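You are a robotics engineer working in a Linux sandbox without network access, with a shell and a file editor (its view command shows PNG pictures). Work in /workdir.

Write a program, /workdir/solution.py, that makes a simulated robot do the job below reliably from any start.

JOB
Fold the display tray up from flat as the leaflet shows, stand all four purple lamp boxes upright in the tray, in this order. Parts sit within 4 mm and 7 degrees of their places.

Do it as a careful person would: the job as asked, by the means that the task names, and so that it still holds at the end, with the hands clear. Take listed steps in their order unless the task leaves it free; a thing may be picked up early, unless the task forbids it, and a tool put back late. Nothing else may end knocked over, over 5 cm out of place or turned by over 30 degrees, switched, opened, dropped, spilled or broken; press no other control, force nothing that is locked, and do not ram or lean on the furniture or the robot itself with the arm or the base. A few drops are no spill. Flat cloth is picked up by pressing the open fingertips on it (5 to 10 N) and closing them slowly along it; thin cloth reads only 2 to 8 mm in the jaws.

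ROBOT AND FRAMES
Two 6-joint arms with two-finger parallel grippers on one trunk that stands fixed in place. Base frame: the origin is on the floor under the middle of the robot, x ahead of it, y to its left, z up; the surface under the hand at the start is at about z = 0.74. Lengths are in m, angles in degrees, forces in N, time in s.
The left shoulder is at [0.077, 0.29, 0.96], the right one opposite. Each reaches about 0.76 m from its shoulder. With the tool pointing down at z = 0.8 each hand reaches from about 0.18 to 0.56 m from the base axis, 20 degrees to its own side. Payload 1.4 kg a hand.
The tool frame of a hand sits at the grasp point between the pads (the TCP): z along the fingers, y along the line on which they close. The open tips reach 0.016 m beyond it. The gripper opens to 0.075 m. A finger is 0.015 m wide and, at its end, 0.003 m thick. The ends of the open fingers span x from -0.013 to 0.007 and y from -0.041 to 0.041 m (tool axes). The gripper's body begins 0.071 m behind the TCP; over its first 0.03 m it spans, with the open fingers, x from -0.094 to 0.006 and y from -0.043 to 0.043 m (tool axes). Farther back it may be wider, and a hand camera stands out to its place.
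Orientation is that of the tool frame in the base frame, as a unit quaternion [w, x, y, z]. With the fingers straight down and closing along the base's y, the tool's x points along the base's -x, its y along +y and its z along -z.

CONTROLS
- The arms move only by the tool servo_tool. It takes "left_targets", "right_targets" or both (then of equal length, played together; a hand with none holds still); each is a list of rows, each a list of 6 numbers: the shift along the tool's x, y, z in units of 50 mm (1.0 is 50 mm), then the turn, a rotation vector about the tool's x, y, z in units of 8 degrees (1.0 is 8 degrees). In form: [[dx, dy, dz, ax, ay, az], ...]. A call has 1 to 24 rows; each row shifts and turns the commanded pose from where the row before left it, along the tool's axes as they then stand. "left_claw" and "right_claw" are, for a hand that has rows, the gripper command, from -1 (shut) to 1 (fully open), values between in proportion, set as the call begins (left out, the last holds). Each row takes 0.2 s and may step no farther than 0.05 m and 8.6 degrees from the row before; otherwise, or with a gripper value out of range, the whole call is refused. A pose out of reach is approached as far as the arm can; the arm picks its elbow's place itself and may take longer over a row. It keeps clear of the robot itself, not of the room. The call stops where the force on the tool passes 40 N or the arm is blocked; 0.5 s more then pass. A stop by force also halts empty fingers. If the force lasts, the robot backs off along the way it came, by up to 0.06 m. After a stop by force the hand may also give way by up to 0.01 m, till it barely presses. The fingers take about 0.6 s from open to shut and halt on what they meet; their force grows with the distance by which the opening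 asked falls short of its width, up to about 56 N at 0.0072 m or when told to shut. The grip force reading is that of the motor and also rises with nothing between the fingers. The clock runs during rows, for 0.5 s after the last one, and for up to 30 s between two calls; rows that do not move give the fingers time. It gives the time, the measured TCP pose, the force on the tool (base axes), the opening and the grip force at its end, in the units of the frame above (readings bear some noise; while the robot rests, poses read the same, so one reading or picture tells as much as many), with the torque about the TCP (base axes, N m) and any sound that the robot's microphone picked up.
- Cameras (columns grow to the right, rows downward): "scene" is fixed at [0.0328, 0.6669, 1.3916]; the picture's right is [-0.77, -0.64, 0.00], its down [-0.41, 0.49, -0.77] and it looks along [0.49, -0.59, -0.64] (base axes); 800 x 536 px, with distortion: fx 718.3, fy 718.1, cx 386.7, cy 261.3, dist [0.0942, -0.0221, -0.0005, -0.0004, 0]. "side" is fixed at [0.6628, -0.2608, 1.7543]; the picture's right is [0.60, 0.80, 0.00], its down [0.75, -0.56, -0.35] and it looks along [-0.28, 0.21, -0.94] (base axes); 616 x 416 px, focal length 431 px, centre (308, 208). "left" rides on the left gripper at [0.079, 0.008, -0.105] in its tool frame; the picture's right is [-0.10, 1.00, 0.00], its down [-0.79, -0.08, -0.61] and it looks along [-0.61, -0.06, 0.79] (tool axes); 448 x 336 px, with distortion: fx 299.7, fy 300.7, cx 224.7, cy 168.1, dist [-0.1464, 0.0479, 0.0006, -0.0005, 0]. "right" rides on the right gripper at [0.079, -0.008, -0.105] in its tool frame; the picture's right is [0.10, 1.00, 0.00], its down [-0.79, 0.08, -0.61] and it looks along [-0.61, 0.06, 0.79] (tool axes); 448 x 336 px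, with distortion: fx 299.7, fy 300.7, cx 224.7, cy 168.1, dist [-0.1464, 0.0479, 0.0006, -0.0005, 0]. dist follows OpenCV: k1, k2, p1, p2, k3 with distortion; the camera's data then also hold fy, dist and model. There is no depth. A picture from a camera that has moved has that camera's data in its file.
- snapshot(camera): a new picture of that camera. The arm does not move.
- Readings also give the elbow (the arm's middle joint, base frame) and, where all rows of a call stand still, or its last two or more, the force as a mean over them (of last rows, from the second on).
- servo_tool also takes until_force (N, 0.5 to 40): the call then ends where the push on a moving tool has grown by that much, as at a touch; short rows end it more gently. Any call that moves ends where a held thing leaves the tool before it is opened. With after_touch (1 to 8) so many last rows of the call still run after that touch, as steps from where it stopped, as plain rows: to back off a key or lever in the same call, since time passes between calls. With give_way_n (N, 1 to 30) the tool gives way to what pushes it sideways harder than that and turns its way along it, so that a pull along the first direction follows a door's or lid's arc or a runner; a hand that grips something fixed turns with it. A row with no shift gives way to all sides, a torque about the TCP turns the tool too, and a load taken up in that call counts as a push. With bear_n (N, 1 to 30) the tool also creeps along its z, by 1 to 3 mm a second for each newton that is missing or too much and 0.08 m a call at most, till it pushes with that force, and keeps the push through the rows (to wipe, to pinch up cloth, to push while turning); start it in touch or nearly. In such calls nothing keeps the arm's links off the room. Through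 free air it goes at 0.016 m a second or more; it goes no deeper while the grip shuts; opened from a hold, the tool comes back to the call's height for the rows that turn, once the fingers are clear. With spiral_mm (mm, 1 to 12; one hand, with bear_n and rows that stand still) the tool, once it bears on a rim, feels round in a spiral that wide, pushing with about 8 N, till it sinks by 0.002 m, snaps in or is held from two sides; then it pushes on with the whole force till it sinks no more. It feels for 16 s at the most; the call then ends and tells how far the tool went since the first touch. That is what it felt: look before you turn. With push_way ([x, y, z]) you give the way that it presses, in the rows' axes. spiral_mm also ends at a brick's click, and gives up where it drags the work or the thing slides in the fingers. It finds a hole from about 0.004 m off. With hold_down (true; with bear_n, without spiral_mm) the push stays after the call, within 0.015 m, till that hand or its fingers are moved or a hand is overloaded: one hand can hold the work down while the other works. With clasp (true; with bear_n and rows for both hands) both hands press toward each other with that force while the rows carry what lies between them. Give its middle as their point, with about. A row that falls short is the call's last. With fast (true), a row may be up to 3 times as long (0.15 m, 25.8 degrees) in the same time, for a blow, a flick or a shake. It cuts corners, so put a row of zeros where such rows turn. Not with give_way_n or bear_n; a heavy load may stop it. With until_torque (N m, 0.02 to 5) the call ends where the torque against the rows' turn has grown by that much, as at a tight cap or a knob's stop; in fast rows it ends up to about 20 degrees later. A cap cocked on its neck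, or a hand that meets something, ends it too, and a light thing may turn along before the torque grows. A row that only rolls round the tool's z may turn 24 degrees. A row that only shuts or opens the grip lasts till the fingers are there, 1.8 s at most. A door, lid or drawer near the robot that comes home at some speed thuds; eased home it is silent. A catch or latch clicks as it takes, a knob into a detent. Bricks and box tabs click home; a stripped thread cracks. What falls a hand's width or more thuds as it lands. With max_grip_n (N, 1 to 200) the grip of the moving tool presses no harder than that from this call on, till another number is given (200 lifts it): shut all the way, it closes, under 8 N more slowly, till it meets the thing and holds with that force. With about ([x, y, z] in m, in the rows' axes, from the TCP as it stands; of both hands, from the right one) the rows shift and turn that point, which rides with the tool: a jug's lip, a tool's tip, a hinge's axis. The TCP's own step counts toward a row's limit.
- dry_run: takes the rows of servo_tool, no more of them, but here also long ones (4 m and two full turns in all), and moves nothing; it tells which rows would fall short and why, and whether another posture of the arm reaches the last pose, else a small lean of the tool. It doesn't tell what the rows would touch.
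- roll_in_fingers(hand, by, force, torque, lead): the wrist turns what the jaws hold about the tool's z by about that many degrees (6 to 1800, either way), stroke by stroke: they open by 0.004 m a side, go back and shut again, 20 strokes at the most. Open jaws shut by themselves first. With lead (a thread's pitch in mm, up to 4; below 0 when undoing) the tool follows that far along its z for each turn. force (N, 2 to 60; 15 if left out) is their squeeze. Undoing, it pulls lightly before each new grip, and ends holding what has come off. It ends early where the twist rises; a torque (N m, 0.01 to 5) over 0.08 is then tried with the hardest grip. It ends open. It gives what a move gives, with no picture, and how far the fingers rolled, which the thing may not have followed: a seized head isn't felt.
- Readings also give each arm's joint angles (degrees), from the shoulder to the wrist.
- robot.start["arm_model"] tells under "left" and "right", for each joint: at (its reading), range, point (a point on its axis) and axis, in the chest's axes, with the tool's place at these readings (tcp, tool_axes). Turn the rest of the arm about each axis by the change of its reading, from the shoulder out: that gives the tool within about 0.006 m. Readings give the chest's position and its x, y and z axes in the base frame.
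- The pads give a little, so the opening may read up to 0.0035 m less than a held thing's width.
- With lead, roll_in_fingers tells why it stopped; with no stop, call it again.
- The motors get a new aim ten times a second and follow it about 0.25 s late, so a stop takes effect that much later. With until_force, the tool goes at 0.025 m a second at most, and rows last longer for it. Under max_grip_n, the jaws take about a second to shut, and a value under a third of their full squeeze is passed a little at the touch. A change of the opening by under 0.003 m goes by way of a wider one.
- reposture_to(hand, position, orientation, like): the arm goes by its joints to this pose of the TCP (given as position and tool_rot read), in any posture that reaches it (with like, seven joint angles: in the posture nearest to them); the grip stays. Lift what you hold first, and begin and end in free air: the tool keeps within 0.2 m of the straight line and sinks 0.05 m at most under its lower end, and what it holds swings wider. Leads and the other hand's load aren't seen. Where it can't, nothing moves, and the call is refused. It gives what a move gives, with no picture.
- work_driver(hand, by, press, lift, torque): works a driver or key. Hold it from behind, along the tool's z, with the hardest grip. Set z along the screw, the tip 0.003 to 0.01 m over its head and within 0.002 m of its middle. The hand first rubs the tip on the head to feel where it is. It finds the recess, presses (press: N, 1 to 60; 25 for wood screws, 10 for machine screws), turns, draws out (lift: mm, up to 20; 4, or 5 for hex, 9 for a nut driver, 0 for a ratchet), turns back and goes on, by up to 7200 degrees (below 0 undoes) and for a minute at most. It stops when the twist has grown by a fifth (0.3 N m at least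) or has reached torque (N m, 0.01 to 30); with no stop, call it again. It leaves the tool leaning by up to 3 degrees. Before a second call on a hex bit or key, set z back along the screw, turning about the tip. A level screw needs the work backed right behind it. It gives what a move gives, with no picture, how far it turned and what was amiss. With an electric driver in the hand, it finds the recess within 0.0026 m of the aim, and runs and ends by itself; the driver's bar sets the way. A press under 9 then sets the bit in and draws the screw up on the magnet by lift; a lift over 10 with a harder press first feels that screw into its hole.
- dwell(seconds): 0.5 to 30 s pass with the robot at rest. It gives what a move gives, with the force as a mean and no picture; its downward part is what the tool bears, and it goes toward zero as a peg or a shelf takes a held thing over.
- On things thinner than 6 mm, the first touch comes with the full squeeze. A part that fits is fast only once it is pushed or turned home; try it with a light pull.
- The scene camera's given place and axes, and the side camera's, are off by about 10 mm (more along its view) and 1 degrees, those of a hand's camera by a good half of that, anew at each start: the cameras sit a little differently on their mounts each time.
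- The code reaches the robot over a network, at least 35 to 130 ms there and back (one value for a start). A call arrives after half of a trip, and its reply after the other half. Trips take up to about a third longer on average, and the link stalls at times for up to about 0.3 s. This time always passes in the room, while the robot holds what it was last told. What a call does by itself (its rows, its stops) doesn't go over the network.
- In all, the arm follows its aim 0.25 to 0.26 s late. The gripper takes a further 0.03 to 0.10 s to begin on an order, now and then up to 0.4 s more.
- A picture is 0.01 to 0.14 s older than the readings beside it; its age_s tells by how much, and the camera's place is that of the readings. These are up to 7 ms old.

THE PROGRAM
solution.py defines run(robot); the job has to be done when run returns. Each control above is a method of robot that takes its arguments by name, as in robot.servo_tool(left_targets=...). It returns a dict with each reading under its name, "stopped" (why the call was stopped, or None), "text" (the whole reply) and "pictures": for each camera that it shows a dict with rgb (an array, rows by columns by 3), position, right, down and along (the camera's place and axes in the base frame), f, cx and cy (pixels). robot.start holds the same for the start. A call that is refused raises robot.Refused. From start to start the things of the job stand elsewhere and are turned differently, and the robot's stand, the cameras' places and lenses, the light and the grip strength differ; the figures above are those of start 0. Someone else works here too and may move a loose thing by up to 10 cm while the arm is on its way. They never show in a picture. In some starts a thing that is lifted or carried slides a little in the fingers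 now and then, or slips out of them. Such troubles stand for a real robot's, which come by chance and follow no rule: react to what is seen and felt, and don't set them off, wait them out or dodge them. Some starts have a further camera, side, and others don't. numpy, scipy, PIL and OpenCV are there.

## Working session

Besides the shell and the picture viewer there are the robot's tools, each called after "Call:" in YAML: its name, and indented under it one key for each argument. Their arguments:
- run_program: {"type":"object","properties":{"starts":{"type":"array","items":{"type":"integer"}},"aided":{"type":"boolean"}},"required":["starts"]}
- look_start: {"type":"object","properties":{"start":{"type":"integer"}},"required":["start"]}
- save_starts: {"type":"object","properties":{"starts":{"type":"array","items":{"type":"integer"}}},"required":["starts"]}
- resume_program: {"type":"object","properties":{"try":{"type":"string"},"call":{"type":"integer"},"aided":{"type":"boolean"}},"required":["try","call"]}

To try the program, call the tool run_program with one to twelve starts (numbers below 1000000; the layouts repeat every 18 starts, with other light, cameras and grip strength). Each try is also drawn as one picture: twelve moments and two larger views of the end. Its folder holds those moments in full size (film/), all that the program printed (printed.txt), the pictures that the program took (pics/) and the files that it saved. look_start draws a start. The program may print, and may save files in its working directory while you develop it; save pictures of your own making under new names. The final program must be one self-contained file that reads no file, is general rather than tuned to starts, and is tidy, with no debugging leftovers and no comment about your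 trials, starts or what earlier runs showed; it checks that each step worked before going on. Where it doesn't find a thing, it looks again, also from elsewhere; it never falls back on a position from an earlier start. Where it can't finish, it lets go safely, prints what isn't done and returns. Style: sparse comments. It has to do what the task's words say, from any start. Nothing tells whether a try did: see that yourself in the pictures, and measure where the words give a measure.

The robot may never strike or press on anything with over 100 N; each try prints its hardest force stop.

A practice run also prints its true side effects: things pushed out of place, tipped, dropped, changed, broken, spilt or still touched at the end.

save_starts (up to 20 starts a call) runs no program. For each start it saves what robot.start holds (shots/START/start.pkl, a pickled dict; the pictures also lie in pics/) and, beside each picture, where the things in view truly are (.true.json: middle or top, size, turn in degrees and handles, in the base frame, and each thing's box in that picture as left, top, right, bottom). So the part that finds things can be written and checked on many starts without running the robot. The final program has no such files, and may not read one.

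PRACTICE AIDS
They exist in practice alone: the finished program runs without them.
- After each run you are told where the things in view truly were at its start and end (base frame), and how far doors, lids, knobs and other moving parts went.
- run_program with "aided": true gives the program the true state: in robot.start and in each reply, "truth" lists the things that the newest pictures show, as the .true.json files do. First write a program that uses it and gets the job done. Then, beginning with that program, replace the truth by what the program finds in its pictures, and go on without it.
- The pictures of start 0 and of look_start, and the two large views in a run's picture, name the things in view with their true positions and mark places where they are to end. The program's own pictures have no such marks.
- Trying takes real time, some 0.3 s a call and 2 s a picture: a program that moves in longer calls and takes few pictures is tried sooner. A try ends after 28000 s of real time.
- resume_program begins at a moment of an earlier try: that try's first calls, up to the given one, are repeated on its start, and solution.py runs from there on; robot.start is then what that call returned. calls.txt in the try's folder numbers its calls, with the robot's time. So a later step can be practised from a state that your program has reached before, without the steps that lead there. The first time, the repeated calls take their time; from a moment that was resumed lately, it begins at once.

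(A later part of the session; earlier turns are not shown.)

Call:
run_program:
  starts: [0,9,12]
  aided: true

```text
start 0: the program ran to its end; ended at 284 s after 157 calls; force stops 0; side effects: none; picture: runs/038_start0/film.png
truly, at the start (base frame, m): display tray middle [0.508, -0.009, 0.741], turned -76.0 degrees; purple lamp box middle [0.39, 0.394, 0.788], turned 158.0 degrees; purple lamp box middle [0.54, 0.366, 0.788], turned -86.0 degrees; purple lamp box middle [0.357, -0.145, 0.788], turned -62.0 degrees; purple lamp box middle [0.511, -0.41, 0.788], turned -73.0 degrees; display tray left front ear middle [0.403, 0.111, 0.741], turned to 0.0 degrees (shut 90.0, open 0.0); display tray left wall top middle [0.462, 0.168, 0.741], turned to -0.0 degrees (shut 90.0, open 0.0); display tray left outer wall middle [0.47, 0.139, 0.741], turned to 0.0 degrees (shut 90.0, open 0.0); display tray left inner wall middle [0.455, 0.196, 0.741], turned to -0.0 degrees (shut 90.0, open 0.0); display tray front wall middle [0.437, -0.027, 0.741], turned to -0.0 degrees (shut 90.0, open 0.0); display tray right front ear middle [0.474, -0.165, 0.741], turned to 0.0 degrees (shut 90.0, open 0.0); display tray left back ear middle [0.542, 0.146, 0.741], turned to 0.0 degrees (shut 90.0, open 0.0); display tray right outer wall middle [0.545, -0.157, 0.741], turned to 0.0 degrees (shut 90.0, open 0.0); display tray right wall top middle [0.553, -0.186, 0.741], turned to -0.0 degrees (shut 90.0, open 0.0); display tray back wall middle [0.578, 0.009, 0.741], turned to -0.0 degrees (shut 90.0, open 0.0); display tray right inner wall middle [0.56, -0.214, 0.741], turned to -0.0 degrees (shut 90.0, open 0.0)
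truly, at the end (base frame, m): display tray middle [0.39, 0.0, 0.741], turned -87.0 degrees; purple lamp box middle [0.405, 0.511, 0.788], turned 122.0 degrees; purple lamp box middle [0.54, 0.366, 0.788], turned -86.0 degrees; purple lamp box middle [0.581, -0.322, 0.788], turned -93.0 degrees; purple lamp box middle [0.524, -0.488, 0.788], turned -113.0 degrees; display tray right inner wall middle [0.402, -0.211, 0.742], turned to -0.0 degrees (shut 90.0, open 0.0); display tray left inner wall middle [0.378, 0.211, 0.742], turned to 0.1 degrees (shut 90.0, open 0.0); display tray right front ear middle [0.345, -0.145, 0.766], turned to -1.1 degrees (shut 90.0, open 0.0); display tray right wall top middle [0.4, -0.182, 0.742], turned to 0.1 degrees (shut 90.0, open 0.0); display tray left front ear middle [0.33, 0.139, 0.766], turned to -1.1 degrees (shut 90.0, open 0.0); display tray left wall top middle [0.38, 0.182, 0.742], turned to 0.0 degrees (shut 90.0, open 0.0); display tray right outer wall middle [0.399, -0.152, 0.742], turned to 0.1 degrees (shut 90.0, open 0.0); display tray left outer wall middle [0.382, 0.153, 0.742], turned to 0.6 degrees (shut 90.0, open 0.0); display tray right back ear middle [0.449, -0.139, 0.766], turned to -1.3 degrees (shut 90.0, open 0.0); display tray left back ear middle [0.433, 0.145, 0.766], turned to -1.3 degrees (shut 90.0, open 0.0); display tray front wall middle [0.337, -0.003, 0.767], turned to 76.4 degrees (shut 90.0, open 0.0)
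truly, parts that move: display tray left front ear turns from 90 (shut) to 0 (open) degrees: 0 at the start, -7.3 to 0.1 on the way, -1.1 at the end; display tray left wall top turns from 90 (shut) to 0 (open) degrees: -0 at the start, -0.1 to 0.3 on the way, 0 at the end; display tray left outer wall turns from 90 (shut) to 0 (open) degrees: 0 at the start, 0 to 1 on the way, 0.6 at the end; display tray left inner wall turns from 90 (shut) to 0 (open) degrees: -0 at the start, -0 to 0.3 on the way, 0.1 at the end; display tray front wall turns from 90 (shut) to 0 (open) degrees: -0 at the start, -0 to 140.1 on the way, 76.4 at the end; display tray right front ear turns from 90 (shut) to 0 (open) degrees: 0 at the start, -7.3 to 0.1 on the way, -1.1 at the end; display tray left back ear turns from 90 (shut) to 0 (open) degrees: 0 at the start, -2.4 to 0.6 on the way, -1.3 at the end; display tray right outer wall turns from 90 (shut) to 0 (open) degrees: 0 at the start, 0 to 0.3 on the way, 0.1 at the end

start 9: the program ran to its end; ended at 375 s after 250 calls; force stops 0; side effects: none; picture: runs/038_start9/film.png
truly, at the start (base frame, m): display tray middle [0.382, -0.144, 0.741], turned 111.0 degrees; purple lamp box middle [0.216, 0.127, 0.788], turned -43.0 degrees; purple lamp box middle [0.29, 0.246, 0.788], turned 160.0 degrees; purple lamp box middle [0.235, -0.186, 0.788], turned -140.0 degrees; purple lamp box middle [0.638, -0.346, 0.788], turned -47.0 degrees; display tray right inner wall middle [0.306, 0.053, 0.741], turned to -0.0 degrees (shut 90.0, open 0.0); display tray right wall top middle [0.316, 0.026, 0.741], turned to -0.0 degrees (shut 90.0, open 0.0); display tray back wall middle [0.313, -0.171, 0.741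], turned to -0.0 degrees (shut 90.0, open 0.0); display tray right outer wall middle [0.327, -0.002, 0.741], turned to 0.0 degrees (shut 90.0, open 0.0); display tray left back ear middle [0.366, -0.303, 0.741], turned to 0.0 degrees (shut 90.0, open 0.0); display tray right back ear middle [0.264, -0.037, 0.741], turned to 0.0 degrees (shut 90.0, open 0.0); display tray right front ear middle [0.398, 0.014, 0.741], turned to 0.0 degrees (shut 90.0, open 0.0); display tray left outer wall middle [0.436, -0.287, 0.741], turned to 0.0 degrees (shut 90.0, open 0.0); display tray left wall top middle [0.447, -0.315, 0.741], turned to -0.0 degrees (shut 90.0, open 0.0); display tray front wall middle [0.45, -0.118, 0.741], turned to -0.0 degrees (shut 90.0, open 0.0); display tray left front ear middle [0.499, -0.252, 0.741], turned to 0.0 degrees (shut 90.0, open 0.0)
truly, at the end (base frame, m): display tray middle [0.369, -0.005, 0.741], turned 94.0 degrees; purple lamp box middle [0.567, 0.239, 0.788], turned -8.0 degrees; purple lamp box middle [0.563, 0.342, 0.788], turned -175.0 degrees; purple lamp box middle [0.262, -0.504, 0.788], turned -136.0 degrees; purple lamp box middle [0.638, -0.346, 0.788], turned -47.0 degrees; display tray right inner wall middle [0.353, 0.206, 0.743], turned to 0.1 degrees (shut 90.0, open 0.0); display tray right wall top middle [0.356, 0.177, 0.742], turned to -0.0 degrees (shut 90.0, open 0.0); display tray left inner wall middle [0.385, -0.216, 0.742], turned to 0.0 degrees (shut 90.0, open 0.0); display tray right back ear middle [0.3, 0.133, 0.763], turned to 0.5 degrees (shut 90.0, open 0.0); display tray left back ear middle [0.321, -0.151, 0.763], turned to 0.6 degrees (shut 90.0, open 0.0); display tray left wall top middle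 [0.383, -0.187, 0.742], turned to 0.0 degrees (shut 90.0, open 0.0); display tray right outer wall middle [0.358, 0.147, 0.742], turned to 0.7 degrees (shut 90.0, open 0.0); display tray left outer wall middle [0.38, -0.157, 0.742], turned to 0.2 degrees (shut 90.0, open 0.0); display tray right front ear middle [0.43, 0.142, 0.742], turned to 0.2 degrees (shut 90.0, open 0.0); display tray left front ear middle [0.451, -0.141, 0.742], turned to 0.2 degrees (shut 90.0, open 0.0); display tray back wall middle [0.309, -0.009, 0.764], turned to 59.1 degrees (shut 90.0, open 0.0)
truly, parts that move: display tray right inner wall turns from 90 (shut) to 0 (open) degrees: -0 at the start, -0 to 0.2 on the way, 0.1 at the end; display tray right wall top turns from 90 (shut) to 0 (open) degrees: -0 at the start, -0.1 to -0 on the way, -0 at the end; display tray back wall turns from 90 (shut) to 0 (open) degrees: -0 at the start, -0 to 117.6 on the way, 59.1 at the end; display tray right outer wall turns from 90 (shut) to 0 (open) degrees: 0 at the start, 0 to 1 on the way, 0.7 at the end; display tray left back ear turns from 90 (shut) to 0 (open) degrees: 0 at the start, 0 to 0.7 on the way, 0.6 at the end; display tray right back ear turns from 90 (shut) to 0 (open) degrees: 0 at the start, 0 to 0.5 on the way, 0.5 at the end; display tray right front ear turns from 90 (shut) to 0 (open) degrees: 0 at the start, 0 to 0.2 on the way, 0.2 at the end; display tray left outer wall turns from 90 (shut) to 0 (open) degrees: 0 at the start, 0 to 0.3 on the way, 0.2 at the end
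Stopped while raising the front wall: it won't stay up. Not done: raising the front wall, raising the back wall.

start 12: the program ran to its end; ended at 321 s after 170 calls; force stops 0; side effects: none; picture: runs/038_start12/film.png
truly, at the start (base frame, m): display tray middle [0.434, -0.17, 0.741], turned -110.0 degrees; purple lamp box middle [0.433, 0.214, 0.788], turned 74.0 degrees; purple lamp box middle [0.613, 0.187, 0.788], turned -77.0 degrees; purple lamp box middle [0.265, -0.244, 0.788], turned -109.0 degrees; purple lamp box middle [0.598, -0.22, 0.788], turned 24.0 degrees; display tray right front ear middle [0.317, -0.279, 0.741], turned to 0.0 degrees (shut 90.0, open 0.0); display tray front wall middle [0.365, -0.145, 0.741], turned to -0.0 degrees (shut 90.0, open 0.0); display tray right outer wall middle [0.381, -0.313, 0.741], turned to 0.0 degrees (shut 90.0, open 0.0); display tray right wall top middle [0.37, -0.341, 0.741], turned to -0.0 degrees (shut 90.0, open 0.0); display tray left front ear middle [0.416, -0.012, 0.741], turned to 0.0 degrees (shut 90.0, open 0.0); display tray right inner wall middle [0.36, -0.369, 0.741], turned to -0.0 degrees (shut 90.0, open 0.0); display tray right back ear middle [0.451, -0.329, 0.741], turned to 0.0 degrees (shut 90.0, open 0.0); display tray back wall middle [0.502, -0.196, 0.741], turned to -0.0 degrees (shut 90.0, open 0.0); display tray left inner wall middle [0.507, 0.028, 0.741], turned to -0.0 degrees (shut 90.0, open 0.0); display tray left wall top middle [0.497, 0.001, 0.741], turned to -0.0 degrees (shut 90.0, open 0.0); display tray left outer wall middle [0.487, -0.027, 0.741], turned to 0.0 degrees (shut 90.0, open 0.0)
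truly, at the end (base frame, m): display tray middle [0.35, 0.004, 0.741], turned -90.0 degrees; purple lamp box middle [0.552, 0.276, 0.788], turned 87.0 degrees; purple lamp box middle [0.613, 0.187, 0.788], turned -77.0 degrees; purple lamp box middle [0.259, -0.499, 0.788], turned -135.0 degrees; purple lamp box middle [0.598, -0.22, 0.788], turned 24.0 degrees; display tray left inner wall middle [0.349, 0.215, 0.743], turned to -0.0 degrees (shut 90.0, open 0.0); display tray right inner wall middle [0.351, -0.208, 0.742], turned to -0.0 degrees (shut 90.0, open 0.0); display tray left wall top middle [0.349, 0.186, 0.742], turned to -0.0 degrees (shut 90.0, open 0.0); display tray left front ear middle [0.298, 0.146, 0.766], turned to -1.1 degrees (shut 90.0, open 0.0); display tray right wall top middle [0.351, -0.179, 0.742], turned to -0.0 degrees (shut 90.0, open 0.0); display tray right front ear middle [0.3, -0.139, 0.766], turned to -1.1 degrees (shut 90.0, open 0.0); display tray left outer wall middle [0.35, 0.156, 0.742], turned to 0.8 degrees (shut 90.0, open 0.0); display tray right outer wall middle [0.351, -0.149, 0.742], turned to 0.5 degrees (shut 90.0, open 0.0); display tray left back ear middle [0.401, 0.146, 0.766], turned to -1.4 degrees (shut 90.0, open 0.0); display tray right back ear middle [0.402, -0.138, 0.766], turned to -0.8 degrees (shut 90.0, open 0.0); display tray front wall middle [0.299, 0.003, 0.768], turned to 80.0 degrees (shut 90.0, open 0.0)
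truly, parts that move: display tray right front ear turns from 90 (shut) to 0 (open) degrees: 0 at the start, -7.5 to 0.1 on the way, -1.1 at the end; display tray front wall turns from 90 (shut) to 0 (open) degrees: -0 at the start, -0 to 140.1 on the way, 80 at the end; display tray right outer wall turns from 90 (shut) to 0 (open) degrees: 0 at the start, 0 to 0.9 on the way, 0.5 at the end; display tray right wall top turns from 90 (shut) to 0 (open) degrees: -0 at the start, -0 to -0 on the way, -0 at the end; display tray left front ear turns from 90 (shut) to 0 (open) degrees: 0 at the start, -7.5 to 0.1 on the way, -1.1 at the end; display tray right inner wall turns from 90 (shut) to 0 (open) degrees: -0 at the start, -0 to -0 on the way, -0 at the end; display tray right back ear turns from 90 (shut) to 0 (open) degrees: 0 at the start, -0.8 to 0.2 on the way, -0.8 at the end; display tray back wall turns from 90 (shut) to 0 (open) degrees: -0 at the start, -0 to 134.9 on the way, 80.2 at the end
```

```bash
cd /workdir/runs; for s in 0 9 12; do echo "#### $s"; sed -n '/clearing/,$p' 038_start$s/log.txt | grep -v "face\|took\|plan\|box score" | cut -c1-190; done
```

```text
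#### 0
17/17 ===== clearing room to work |  T[0.508, -0.009, 14, 0] [-0.9 -0.4 -0.2 -0.7 -0.9 -0.1 -0.6 -0.8 -0.3] [ 0.1  0.3  0.3  2.4 -3.   0.   0.2 -0.1 -0. ]
32/46 parked 1.00 [  0.511  -0.501 -24.734] True err [-13.2 -13. ] yaw -2 z 0.788 tilt 0
47/67 parked 1.00 [ 0.412  0.505 29.396] True err [ 7.  -6.5] yaw -3 z 0.788 tilt 0
62/89 parked 1.00 [ 0.58  -0.335 -4.399] True err [ -0.9 -13.1] yaw -1 z 0.788 tilt 0
64/94 fit r sur 5 hits 136 sh 0.75  [0.504 -0.020 13.0] |  T[0.508, -0.009, 14, 0]
67/100 fit l sur 4 hits 167 sh 0.99  [0.504 -0.021 12.6] |  T[0.508, -0.009, 14, 0]
67/100 ===== raising the front wall |  T[0.508, -0.009, 14, 0] [-1.  -0.  -0.3 -0.9 -0.8 -0.5 -0.6 -0.9 -0.3] [-0.3  0.2  0.1  3.1 -3.3  0.1  0.1 -0.  -0.3]
69/106 drag [array([-0., -1.,  1.]), array([-1., -3.,  2.])] [array([ -0.727,  -4.965, -16.656]), array([  2.669, -19.881,  15.136])] {1: 1, -1: 1} |  T[0.508, -0.009, 14, 0]
70/109 drag [array([14.,  1.,  1.]), array([-1., -2.,  1.])] |  T[0.467, 0.013, 19, 0]
71/110 drag [array([-3.,  1.,  1.]), array([-1., -2.,  1.])] |  T[0.461, 0.01, 21, 0]
75/119 fit l sur 0 hits 160 sh 0.98  [0.457 -0.001 19.5] |  T[0.46, 0.01, 21, 0]
78/123 land l [-76.1  97.8   3.9] F [ -1   0 -15] w 65.8 lean -2.1 sh -0.6 |  T[0.46, 0.01, 21, 0]
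82/126 cl l [-73.3  98.2   4.1] F [  0   0 -13] w 54.6 level -1.2 lean -2.3 sh 0.2 |  T[0.459, 0.009, 21, 0]
86/135 sq l [-75.5 103.    1.3] F [  3   0 -23] w 54.2 lean -1.4 sh 1.1 |  T[0.459, 0.009, 21, 0]
87/136 rock l [-71.9 101.7  10.3] F [  3   0 -22] w 53.6 | fw=16 T[0.459, 0.009, 21, 0]
88/139 rock l [-59.1 100.3  11.5] F [  1   0 -17] w 24.4 | fw=12 T[0.458, 0.01, 21, 3]
93/144 fit l sur 3 hits 174 sh 0.97 fw=13 [0.452 0.000 20.7] | fw=12 T[0.453, 0.01, 22, 0]
95/148 land l [-74.6  89.8   5.1] F [ 1 -1 -8] w 72.0 | fw=12 T[0.453, 0.01, 22, 0]
96/154 close l [-73.   83.4  19.6] F [  4  -5 -18] w 19.2 | fw=30 T[0.466, 0.009, 23, 0]
97/156 held l [-20.9  84.   42.4] F [ -5  -4 -11] w 2.0 lean 28.0 | fw=116 T[0.466, 0.009, 23, 0]
102/162 fit l sur 2 hits 165 sh 0.99 fw=59 [0.465 -0.001 21.3] | fw=58 T[0.466, 0.009, 23, 0]
104/166 close l [-42.7  84.   29.9] F [ 1 -1 -2] w 2.0 | fw=89 T[0.472, 0.005, 22, 0]
104/166   REACH -4 left ['at', 'swing', 'overfold'] [-17.  83.  34.  91. -50.  52.]
106/188 held l [-22.4  84.5  18.8] F [  2  -1 -10] w 2.0 lean 49.9 | fw=140 lfe=-7 rfe=-7 T[0.473, 0.003, 22, 0]
111/195 fit l sur 2 hits 161 sh 0.97 fw=84 [0.471 -0.006 21.4] | fw=84 T[0.474, 0.004, 23, 0]
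111/195 ===== raising the back wall | fw=84 T[0.474, 0.004, 23, 0] [-1.  -0.  -0.4 -0.8 -1.  -0.5 -0.6 -0.9 -0.3] [-0.2  0.2  0.1  3.1 -3.3  0.1  0.1 -0.  -0.3]
113/197 fit l sur 1 hits 164 sh 0.98 fw=84 [0.471 -0.007 21.3] | fw=84 T[0.474, 0.004, 23, 0]
115/201 hold l [-47.8  36.6  19.5] F [ 2 -2 -1] w 2.0 | fw=90 T[0.471, 0.003, 23, 0]
119/207 released l [-49.6  66.9 117.4] F [0 1 1] w 45.2 | fw=84 T[0.397, 0.007, 1, 0]
121/209 fit l sur 0 hits 159 sh 0.97 fw=84 [0.395 -0.001 -0.3] | fw=84 T[0.397, 0.007, 1, 0]
124/214 land l [67.4 90.8  2.1] F [  1   0 -13] w 65.8 lean -2.8 sh -0.5 | fw=84 T[0.397, 0.007, 1, 0]
126/215 cl l [68.8 89.4  2.9] F [  0   1 -11] w 53.8 level -2.4 lean -2.2 sh 1.1 | fw=83 T[0.394, 0.006, 2, 0]
129/223 sq l [66.1 89.5  0.7] F [ -3   1 -23] w 52.6 lean -3.1 sh 0.9 | fw=83 T[0.394, 0.006, 2, 0]
130/225 rock l [64.3 89.5  7.8] F [ -3  -1 -21] w 51.6 | bw=18 fw=83 T[0.394, 0.006, 2, 0]
131/226 rock l [58.2 90.  15.1] F [ -4   0 -15] w 49.0 | bw=41 fw=83 T[0.394, 0.006, 2, 0]
136/232 fit l sur 1 hits 176 sh 0.98 fw=84 bw=14 [0.388 -0.001 0.1] | bw=16 fw=83 T[0.39, 0.006, 2, 0]
138/236 land l [72.2 86.7  3.1] F [ 2 -1 -5] w 72.0 | bw=16 fw=83 T[0.39, 0.006, 2, 0]
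139/238 close l [69.9 85.1 26.1] F [  0   0 -14] w 13.8 | bw=48 fw=83 T[0.385, 0.005, 2, 0]
140/240 held l [24.6 85.4 34.9] F [ 11   0 -19] w 2.0 lean 30.4 | bw=120 fw=83 T[0.385, 0.005, 2, 0]
145/246 fit l sur 2 hits 150 sh 0.99 fw=84 bw=61 [0.392 -0.006 1.9] | bw=60 fw=83 T[0.394, 0.002, 3, 0]
147/249 close l [45.9 89.5 30.7] F [-3  2 -2] w 2.0 | bw=89 fw=83 T[0.395, 0.0, 4, 1]
149/272 held l [21.7 87.2 21.7] F [  0  -1 -16] w 2.0 lean 48.4 | bw=136 fw=76 lbe=-2 rbe=-2 T[0.391, 0.001, 3, 3]
154/278 fit l sur 2 hits 164 sh 0.97 fw=77 bw=81 [0.388 -0.007 1.8] | bw=81 fw=76 T[0.39, 0.0, 3, 0]
154/278 ===== end | bw=81 fw=76 T[0.39, 0.0, 3, 0] [-1.  -0.  -0.4 -0.7 -1.  -0.5 -0.6 -0.9 -0.3] [-0.2  0.2  0.2  3.1 -3.2  0.1  0.1 -0.  -0.3]
#### 9
17/17 ===== clearing room to work |  T[0.382, -0.144, 21, 0] [ 0.4  0.4  0.4  2.3  0.2 -0.6 -0.1 -0.6 -0.1] [ 0.5 -0.4 -0.1  0.4  0.7 -1.9  0.1 -0.6 -0. ]
21/31 dry every row is in reach
33/46 parked 1.00 [0.55  0.347 4.326] True err [-12.7   4.5] yaw -1 z 0.788 tilt 0
37/51 dry every row is in reach
49/70 parked 1.00 [  0.264  -0.502 -45.   ] True err [2.  1.6] yaw 1 z 0.788 tilt 0
53/76 dry every row is in reach
56/80   EXTRA left hand out of reach, approached as far as the arm can row 5 (row 5: the arm would meet the robot's body; short by 0.003 m and 0.0 degrees)
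65/93 parked 0.97 [ 0.556  0.244 -6.216] True err [-11.3   4.7] yaw 2 z 0.788 tilt 0
69/99 fit r sur 1 hits 154 sh 0.98  [0.379 -0.141 22.0] |  T[0.382, -0.144, 21, 0]
72/106 fit l sur 15 hits 159 sh 0.85  [0.377 -0.140 22.2] |  T[0.382, -0.144, 21, 0]
72/106 ===== raising the front wall |  T[0.382, -0.144, 21, 0] [ 1.2  0.8 -0.1  3.2  0.3 -0.3  0.1 -0.3 -0.1] [ 0.9 -0.4 -0.   0.3  0.6 -1.7  0.2 -0.5 -0.1]
74/111 drag [array([-1., -1.,  0.]), array([ 1., -0.,  2.])] [array([  0.   ,   0.   , -44.984]), array([ 0.   ,  0.   , 11.288])] {1: -1, -1: 1} |  T[0.382, -0.144, 21, 0]
75/115 drag [array([ 3., -4., -1.]), array([ 21., -11.,   3.])] |  T[0.373, -0.025, 5, 0]
76/116 drag [array([-0.,  9., -1.]), array([1., 6., 3.])] |  T[0.362, -0.004, 3, 0]
80/124 fit l sur 2 hits 163 sh 0.86  [0.356 -0.000 4.4] |  T[0.362, -0.004, 3, 0]
83/129 land l [-77.1  96.6   3.4] F [ -2  -1 -14] w 65.7 lean -1.9 sh -1.2 |  T[0.362, -0.004, 3, 0]
86/131 cl l [-74.2  97.4   3.2] F [  0   0 -13] w 54.6 level -1.2 lean -1.9 sh -0.2 |  T[0.362, -0.004, 3, 0]
89/139 sq l [-78.3 100.4   0.7] F [  2   0 -23] w 54.2 lean -0.8 sh 0.4 |  T[0.362, -0.004, 3, 0]
90/141 rock l [-70.5 100.3   7.7] F [  1   0 -19] w 44.3 |  T[0.362, -0.004, 3, 0]
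91/143 rock l [-52.3 100.4   5.4] F [  0   0 -15] w 12.4 |  T[0.362, -0.004, 3, 0]
96/149 fit l sur 14 hits 159 sh 0.98 fw=2 [0.354 0.000 4.9] |  T[0.36, -0.003, 4, 0]
99/154 land l [-79.6  93.2   4.9] F [ -2   0 -16] w 65.7 lean -3.4 sh -1.2 |  T[0.36, -0.003, 4, 0]
103/157 cl l [-75.   94.2   3.6] F [  1   1 -12] w 54.2 level -1.2 lean -1.9 sh -0.1 |  T[0.36, -0.004, 4, 0]
108/166 sq l [-77.3  96.6   1.9] F [  4   0 -23] w 53.9 lean -0.3 sh 0.8 |  T[0.36, -0.004, 4, 0]
109/168 rock l [-72.9  97.5   9.1] F [  2   2 -17] w 50.8 |  T[0.36, -0.004, 4, 0]
110/170 rock l [-49.4  97.3   2.2] F [  0   0 -15] w 0.0 |  T[0.36, -0.003, 4, 0]
115/176 fit l sur 14 hits 159 sh 0.99 fw=2 [0.354 0.001 5.7] |  T[0.359, -0.003, 4, 0]
118/181 land l [-77.5  93.1   4.5] F [ -3  -1 -20] w 65.7 lean -3.0 sh -1.3 |  T[0.359, -0.003, 4, 0]
122/184 cl l [-74.7  94.1   3.5] F [  1  -2 -16] w 54.6 level -1.2 lean -1.6 sh -0.3 |  T[0.36, -0.003, 4, 0]
126/193 sq l [-78.2  97.7   0.9] F [  4   0 -25] w 54.2 lean -0.4 sh 0.7 |  T[0.36, -0.003, 4, 0]
127/196 rock l [-62.   97.    5.9] F [ -3   2 -18] w 24.8 |  T[0.36, -0.003, 4, 0]
131/200 fit l sur 12 hits 154 sh 0.95 fw=3 [0.354 0.001 5.5] |  T[0.36, -0.003, 4, 0]
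134/205 land l [-75.4  93.7   4.6] F [ -1  -2 -20] w 66.3 lean -3.1 sh -1.2 |  T[0.36, -0.003, 4, 0]
138/209 cl l [-72.4  95.2   3.6] F [  3   0 -14] w 54.9 level -0.6 lean -1.1 sh 0.4 |  T[0.361, -0.003, 4, 0]
140/216 sq l [-76.7  98.6   0.7] F [  4   1 -24] w 54.9 lean -0.5 sh 0.6 |  T[0.362, -0.004, 4, 0]
141/217 rock l [-69.8  98.1   8.6] F [  3   0 -20] w 48.0 |  T[0.362, -0.004, 4, 0]
142/219 rock l [-52.1  98.4   8.5] F [  1  -1 -16] w 19.2 |  T[0.362, -0.004, 4, 0]
147/224 fit l sur 13 hits 162 sh 0.90 fw=3 [0.353 0.001 5.4] |  T[0.361, -0.003, 4, 0]
150/229 land l [-76.3  95.4   4.1] F [ -1   0 -17] w 65.7 lean -2.0 sh -1.2 |  T[0.361, -0.003, 4, 0]
154/232 cl l [-73.4  95.9   3.8] F [  0  -1 -16] w 55.5 level -0.6 lean -1.4 sh 0.4 |  T[0.361, -0.003, 4, 0]
158/241 sq l [-76.9  98.5   0.8] F [  4  -1 -24] w 55.2 lean 0.1 sh 0.7 |  T[0.361, -0.003, 4, 0]
159/242 rock l [-71.2  98.5   9.6] F [  3   0 -24] w 51.8 |  T[0.361, -0.003, 4, 0]
160/244 rock l [-52.8  98.3   8.9] F [ -1   0 -17] w 18.6 |  T[0.361, -0.003, 4, 0]
165/250 fit l sur 11 hits 162 sh 0.99 fw=3 [0.352 0.002 5.8] |  T[0.36, -0.003, 4, 0]
168/254 land l [-75.7  94.3   4.7] F [ -1   0 -18] w 65.7 lean -2.7 sh -1.1 |  T[0.36, -0.003, 4, 0]
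172/258 cl l [-73.1  95.3   3.5] F [  1   0 -18] w 55.2 level -0.6 lean -1.3 sh 0.2 |  T[0.36, -0.003, 4, 0]
176/266 sq l [-75.9  98.    1. ] F [  5   0 -24] w 54.9 lean -0.1 sh 0.7 |  T[0.36, -0.003, 4, 0]
177/268 rock l [-70.5  97.9   9.4] F [  2   0 -23] w 51.5 |  T[0.36, -0.003, 4, 0]
178/269 rock l [-53.4  98.1  10.2] F [  0  -1 -17] w 22.6 |  T[0.36, -0.003, 4, 0]
183/274 fit l sur 11 hits 162 sh 0.98 fw=3 [0.351 0.001 5.7] |  T[0.359, -0.003, 4, 0]
186/279 land l [-75.5  93.9   4.5] F [  0  -2 -18] w 65.4 lean -2.5 sh -1.2 |  T[0.359, -0.003, 4, 0]
190/283 cl l [-72.4  94.9   3.5] F [  2  -1 -18] w 56.1 level -0.6 lean -1.2 sh 0.2 |  T[0.359, -0.003, 4, 0]
194/292 sq l [-75.8  97.9  -0.3] F [  5  -1 -25] w 56.1 lean -0.1 sh 0.8 |  T[0.36, -0.003, 4, 0]
195/293 rock l [-68.   97.3   8.9] F [ -3   1 -20] w 45.6 |  T[0.36, -0.003, 4, 0]
196/296 rock l [-45.9  97.5   5. ] F [ -1   0 -15] w 2.8 |  T[0.36, -0.003, 4, 0]
201/301 fit l sur 10 hits 158 sh 0.95 fw=4 [0.351 0.000 5.3] |  T[0.36, -0.003, 4, 0]
204/306 land l [-78.2  94.9   4.6] F [ -1   0 -19] w 65.7 lean -2.2 sh -1.2 |  T[0.36, -0.003, 4, 0]
207/308 cl l [-73.8  94.8   3.7] F [  1   0 -16] w 54.2 level -1.2 lean -1.6 sh -0.7 |  T[0.36, -0.003, 4, 0]
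212/318 sq l [-76.4  98.4   0.2] F [  5   0 -25] w 53.9 lean -0.2 sh 0.8 |  T[0.36, -0.003, 4, 0]
213/319 rock l [-71.   98.    9.4] F [  5  -1 -26] w 53.3 | bw=16 T[0.36, -0.003, 4, 0]
214/321 rock l [-55.   98.4  11.5] F [  0  -1 -19] w 26.7 |  T[0.36, -0.003, 4, 0]
219/326 fit l sur 9 hits 156 sh 0.98 fw=5 [0.350 0.001 5.7] |  T[0.359, -0.003, 4, 0]
222/331 land l [-76.9  93.6   4.7] F [  0  -3 -20] w 66.3 lean -2.8 sh -1.2 |  T[0.359, -0.003, 4, 0]
227/335 cl l [-72.7  94.9   3.5] F [  2  -1 -17] w 54.9 level -0.6 lean -1.3 sh -0.2 |  T[0.36, -0.003, 5, 0]
231/344 sq l [-75.8  97.6   0.1] F [  5  -1 -24] w 54.6 lean 0.1 sh 0.7 | bw=2 T[0.36, -0.003, 4, 0]
232/345 rock l [-71.1  97.4  10.2] F [  3   0 -23] w 53.9 | bw=18 T[0.36, -0.003, 4, 0]
233/346 rock l [-64.5  98.6  18.9] F [  4  -1 -20] w 49.0 | bw=40 T[0.36, -0.003, 4, 0]
238/352 fit l sur 1 hits 186 sh 0.96 fw=21 [0.350 0.001 5.5] | bw=16 T[0.36, -0.003, 4, 0]
240/355 land l [-74.7  87.3   4.2] F [  1   0 -11] w 71.9 | bw=16 T[0.36, -0.003, 4, 0]
241/361 close l [-72.   84.9  16.9] F [  7  -6 -25] w 22.6 | bw=34 T[0.368, -0.005, 5, 0]
242/364 held l [-23.   85.   35.8] F [ -2  -4 -16] w 2.2 lean 29.6 | bw=118 T[0.368, -0.005, 5, 0]
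247/370 fit l sur 2 hits 153 sh 0.98 fw=60 [0.361 -0.001 5.4] | bw=59 T[0.369, -0.005, 4, 0]
247/370 ===== end | bw=59 T[0.369, -0.005, 4, 0] [ 1.2  0.9 -0.6  3.9  0.1 -0.3  0.  -0.3 -0. ] [ 0.9 -0.4 -0.1  0.4  0.6 -1.6  0.2 -0.5 -0.1]
#### 12
17/18 ===== clearing room to work |  T[0.434, -0.17, -20, 0] [-0.2 -0.3 -0.4 -1.6 -0.4 -2.5  0.1  0.5 -0.5] [-0.1  0.1 -0.7 -1.2 -0.5 -1.1 -0.3 -0.4 -0.3]
32/47 parked 1.00 [ 0.562  0.27  -2.834] True err [10.2 -5.9] yaw 0 z 0.788 tilt 0
36/52 dry every row is in reach
48/69 parked 0.98 [  0.266  -0.503 -45.   ] True err [ 7.3 -4. ] yaw 0 z 0.788 tilt 0
50/73 fit r sur 1 hits 148 sh 0.98  [0.441 -0.173 -20.3] |  T[0.434, -0.17, -20, 0]
53/79 fit l sur 16 hits 191 sh 0.98  [0.441 -0.176 -20.9] |  T[0.434, -0.17, -20, 0]
53/79 ===== raising the front wall |  T[0.434, -0.17, -20, 0] [-0.   0.4 -0.7 -2.  -0.1 -2.2  0.2  0.8 -0.2] [-0.4 -0.1 -0.6 -1.2 -0.5 -1.  -0.2 -0.4 -0.3]
55/84 drag [array([-2., -1.,  3.]), array([1., 1., 1.])] [array([ -7.456, -29.374, -27.826]), array([0.   , 0.   , 6.319])] {1: 1, -1: 1} |  T[0.434, -0.17, -20, 0]
57/92 drag [array([4., 1., 0.]), array([ -4., -26.,   2.])] |  T[0.352, -0.019, 3, 0]
58/93 drag [array([2., 2., 0.]), array([-3., -1.,  2.])] |  T[0.347, -0.002, 5, 0]
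62/101 fit l sur 4 hits 162 sh 0.99  [0.356 -0.007 4.6] |  T[0.347, -0.001, 6, 0]
65/106 land l [-75.3  98.5   4.3] F [ -2  -1 -16] w 65.7 lean -2.5 sh -1.0 |  T[0.347, -0.001, 6, 0]
67/108 cl l [-73.3  98.4   4.1] F [  0  -2 -16] w 54.1 level -1.8 lean -2.5 sh -0.3 |  T[0.346, -0.001, 6, 0]
72/118 sq l [-74.6 103.3   0.4] F [  5   0 -24] w 53.5 lean -1.2 sh 1.3 |  T[0.346, -0.001, 6, 0]
73/120 rock l [-70.7 102.8  10.7] F [  2   1 -21] w 53.1 | fw=16 T[0.346, -0.001, 6, 0]
74/121 rock l [-53.1 102.5  11.3] F [  1   0 -17] w 23.4 |  T[0.346, -0.001, 6, 0]
79/127 fit l sur 13 hits 157 sh 0.97 fw=2 [0.356 -0.007 4.9] |  T[0.346, -0.001, 6, 0]
82/132 land l [-76.9  97.6   5.3] F [ -2  -2 -19] w 65.3 lean -4.1 sh -0.9 |  T[0.346, -0.001, 6, 0]
86/136 cl l [-73.2  98.1   4.1] F [  0  -1 -16] w 54.8 level -1.2 lean -2.3 sh -0.2 |  T[0.346, -0.001, 6, 0]
90/146 sq l [-74.9 103.5   0.2] F [  4   0 -24] w 53.5 lean -1.2 sh 1.1 |  T[0.346, -0.001, 6, 0]
91/147 rock l [-70.3 102.   10.8] F [  4   1 -23] w 53.1 | fw=17 T[0.346, -0.001, 6, 0]
92/149 rock l [-60.  102.2  14.3] F [  1   1 -18] w 35.0 | fw=12 T[0.346, -0.001, 6, 3]
97/155 fit l sur 2 hits 160 sh 0.97 fw=13 [0.352 -0.004 6.1] | fw=12 T[0.342, 0.001, 7, 0]
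99/159 land l [-75.   90.    4.8] F [ 1 -1 -9] w 71.6 | fw=12 T[0.342, 0.001, 7, 0]
100/165 close l [-73.9  86.2  14.9] F [  5  -5 -21] w 25.1 | fw=25 T[0.351, -0.001, 7, 0]
101/167 held l [-21.9  89.   40.7] F [ -4  -5 -17] w 2.0 lean 29.0 | fw=117 T[0.351, -0.001, 7, 0]
106/174 fit l sur 1 hits 146 sh 0.99 fw=56 [0.361 -0.007 6.6] | fw=55 T[0.351, -0.001, 7, 0]
108/178 close l [-38.9  84.1  28.7] F [ 2 -1 -4] w 2.0 | fw=88 T[0.358, -0.007, 7, 0]
110/201 held l [-20.5  86.1  17. ] F [  4  -3 -11] w 2.0 lean 50.0 | fw=140 lfe=-8 rfe=-8 T[0.358, -0.007, 7, 0]
115/208 fit l sur 1 hits 154 sh 0.99 fw=84 [0.368 -0.012 6.7] | fw=84 T[0.358, -0.007, 7, 0]
115/208 ===== raising the back wall | fw=84 T[0.358, -0.007, 7, 0] [-0.   0.6 -1.3 -1.5 -0.4 -2.2  0.2  0.7 -0.1] [-0.4 -0.1 -0.6 -1.2 -0.5 -1.  -0.2 -0.4 -0.3]
117/210 fit l sur 0 hits 158 sh 0.99 fw=85 [0.367 -0.012 6.7] | fw=84 T[0.358, -0.007, 7, 0]
119/214 hold l [-45.2  34.4  19. ] F [ 3 -2 -1] w 2.0 | fw=89 T[0.359, -0.008, 8, 1]
123/219 released l [-49.1  65.2 117. ] F [0 0 2] w 44.9 | fw=84 T[0.36, 0.005, 0, 0]
125/221 fit l sur 0 hits 165 sh 0.99 fw=85 [0.370 0.001 -0.1] | fw=84 T[0.36, 0.005, 0, 0]
128/226 land l [67.7 90.9  1.4] F [ -3   2 -12] w 65.7 lean -2.9 sh -0.8 | fw=84 T[0.36, 0.005, 0, 0]
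130/228 cl l [69.  89.9  2.2] F [ -3   1 -12] w 54.5 level -1.8 lean -2.0 sh 0.9 | bw=2 fw=84 T[0.358, 0.004, 1, 0]
132/236 sq l [66.9 90.7  0.5] F [ -2   1 -22] w 54.5 lean -2.9 sh 0.7 | fw=83 T[0.358, 0.004, 1, 0]
133/237 rock l [64.6 89.4  7.4] F [ -2   0 -22] w 53.8 | bw=18 fw=83 T[0.358, 0.004, 1, 0]
134/239 rock l [55.1 90.3 11.1] F [ -3   0 -15] w 39.6 | bw=14 fw=83 T[0.357, 0.004, 1, 0]
139/244 fit l sur 2 hits 163 sh 0.97 fw=84 bw=13 [0.367 0.001 0.5] | bw=13 fw=83 T[0.357, 0.005, 1, 0]
141/248 land l [72.3 87.   2.7] F [-1  1 -7] w 71.9 | bw=13 fw=83 T[0.357, 0.005, 1, 0]
142/254 close l [74.6 85.7 20.4] F [ -1   1 -14] w 17.8 | bw=36 fw=83 T[0.351, 0.003, 1, 0]
143/257 held l [46.1 83.4 41.8] F [ 10  -1 -21] w 9.9 lean 35.2 | bw=89 fw=83 T[0.351, 0.003, 1, 0]
148/263 fit l sur 15 hits 157 sh 0.98 fw=84 bw=44 [0.360 -0.001 0.7] | bw=45 fw=83 T[0.35, 0.003, 1, 0]
150/267 land l [69.7 87.   2.7] F [ 1 -1 -6] w 71.9 | bw=45 fw=83 T[0.351, 0.003, 1, 0]
151/269 close l [54.3 88.   3.5] F [ 3  0 -8] w 2.3 | bw=84 fw=82 T[0.355, 0.003, 1, 0]
153/275 held l [50.2 82.2 12.9] F [  5   2 -21] w 2.3 lean 42.7 | bw=124 fw=82 T[0.351, 0.002, -1, 7]
158/282 fit l sur 0 hits 153 sh 0.99 fw=83 bw=70 [0.363 -0.003 -0.2] | bw=70 fw=82 T[0.355, 0.002, 1, 0]
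160/285 close l [50.7 91.8 25.7] F [-3  1 -1] w 2.0 | bw=92 fw=82 T[0.359, 0.002, 1, 0]
162/308 held l [28.5 89.9 23.3] F [  1  -1 -19] w 2.0 lean 50.9 | bw=135 fw=80 lbe=-2 T[0.353, 0.004, -1, 7]
167/315 fit l sur 0 hits 163 sh 0.98 fw=81 bw=80 [0.360 0.000 -0.3] | bw=80 fw=80 T[0.35, 0.004, 0, 0]
167/315 ===== end | bw=80 fw=80 T[0.35, 0.004, 0, 0] [-0.   0.6 -1.3 -1.3 -0.4 -2.2  0.2  0.7 -0.1] [-0.4 -0.1 -0.6 -1.2 -0.5 -0.9 -0.2 -0.4 -0.3]
```

```bash
cd /workdir; ls; ls src runs | head -100; wc -l src/*.py
```

```text
dev
pics
runs
shots
solution.py
src
start0
tmp
runs:
002_start10
003_start17
004_start17
005_start17
006_start17
007_start17
008_start17
009_start17
010_start17
011_start17
012_start17
013_start17
014_start17
015_start17
016_start17
017_start17
018_start17
019_start17
020_start17
021_start17
022_start35
022_start53
022_start71
023_start35
024_start17
025_start17
026_start17
027_start17
028_start17
029_start17
030_start17
031_start17
032_start17
033_start17
034_start17
035_start17
036_start14
036_start16
036_start17
037_start0
037_start12
037_start9
038_start0
038_start12
038_start9

src:
build.py
dbg.py
s1_arm.py
s2_see.py
s3_room.py
s4_fold.py
s5_job.py
sub.py
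t1.py
   10 src/build.py
   64 src/dbg.py
  262 src/s1_arm.py
  299 src/s2_see.py
  181 src/s3_room.py
  280 src/s4_fold.py
  299 src/s5_job.py
    4 src/sub.py
   24 src/t1.py
 1423 total
```

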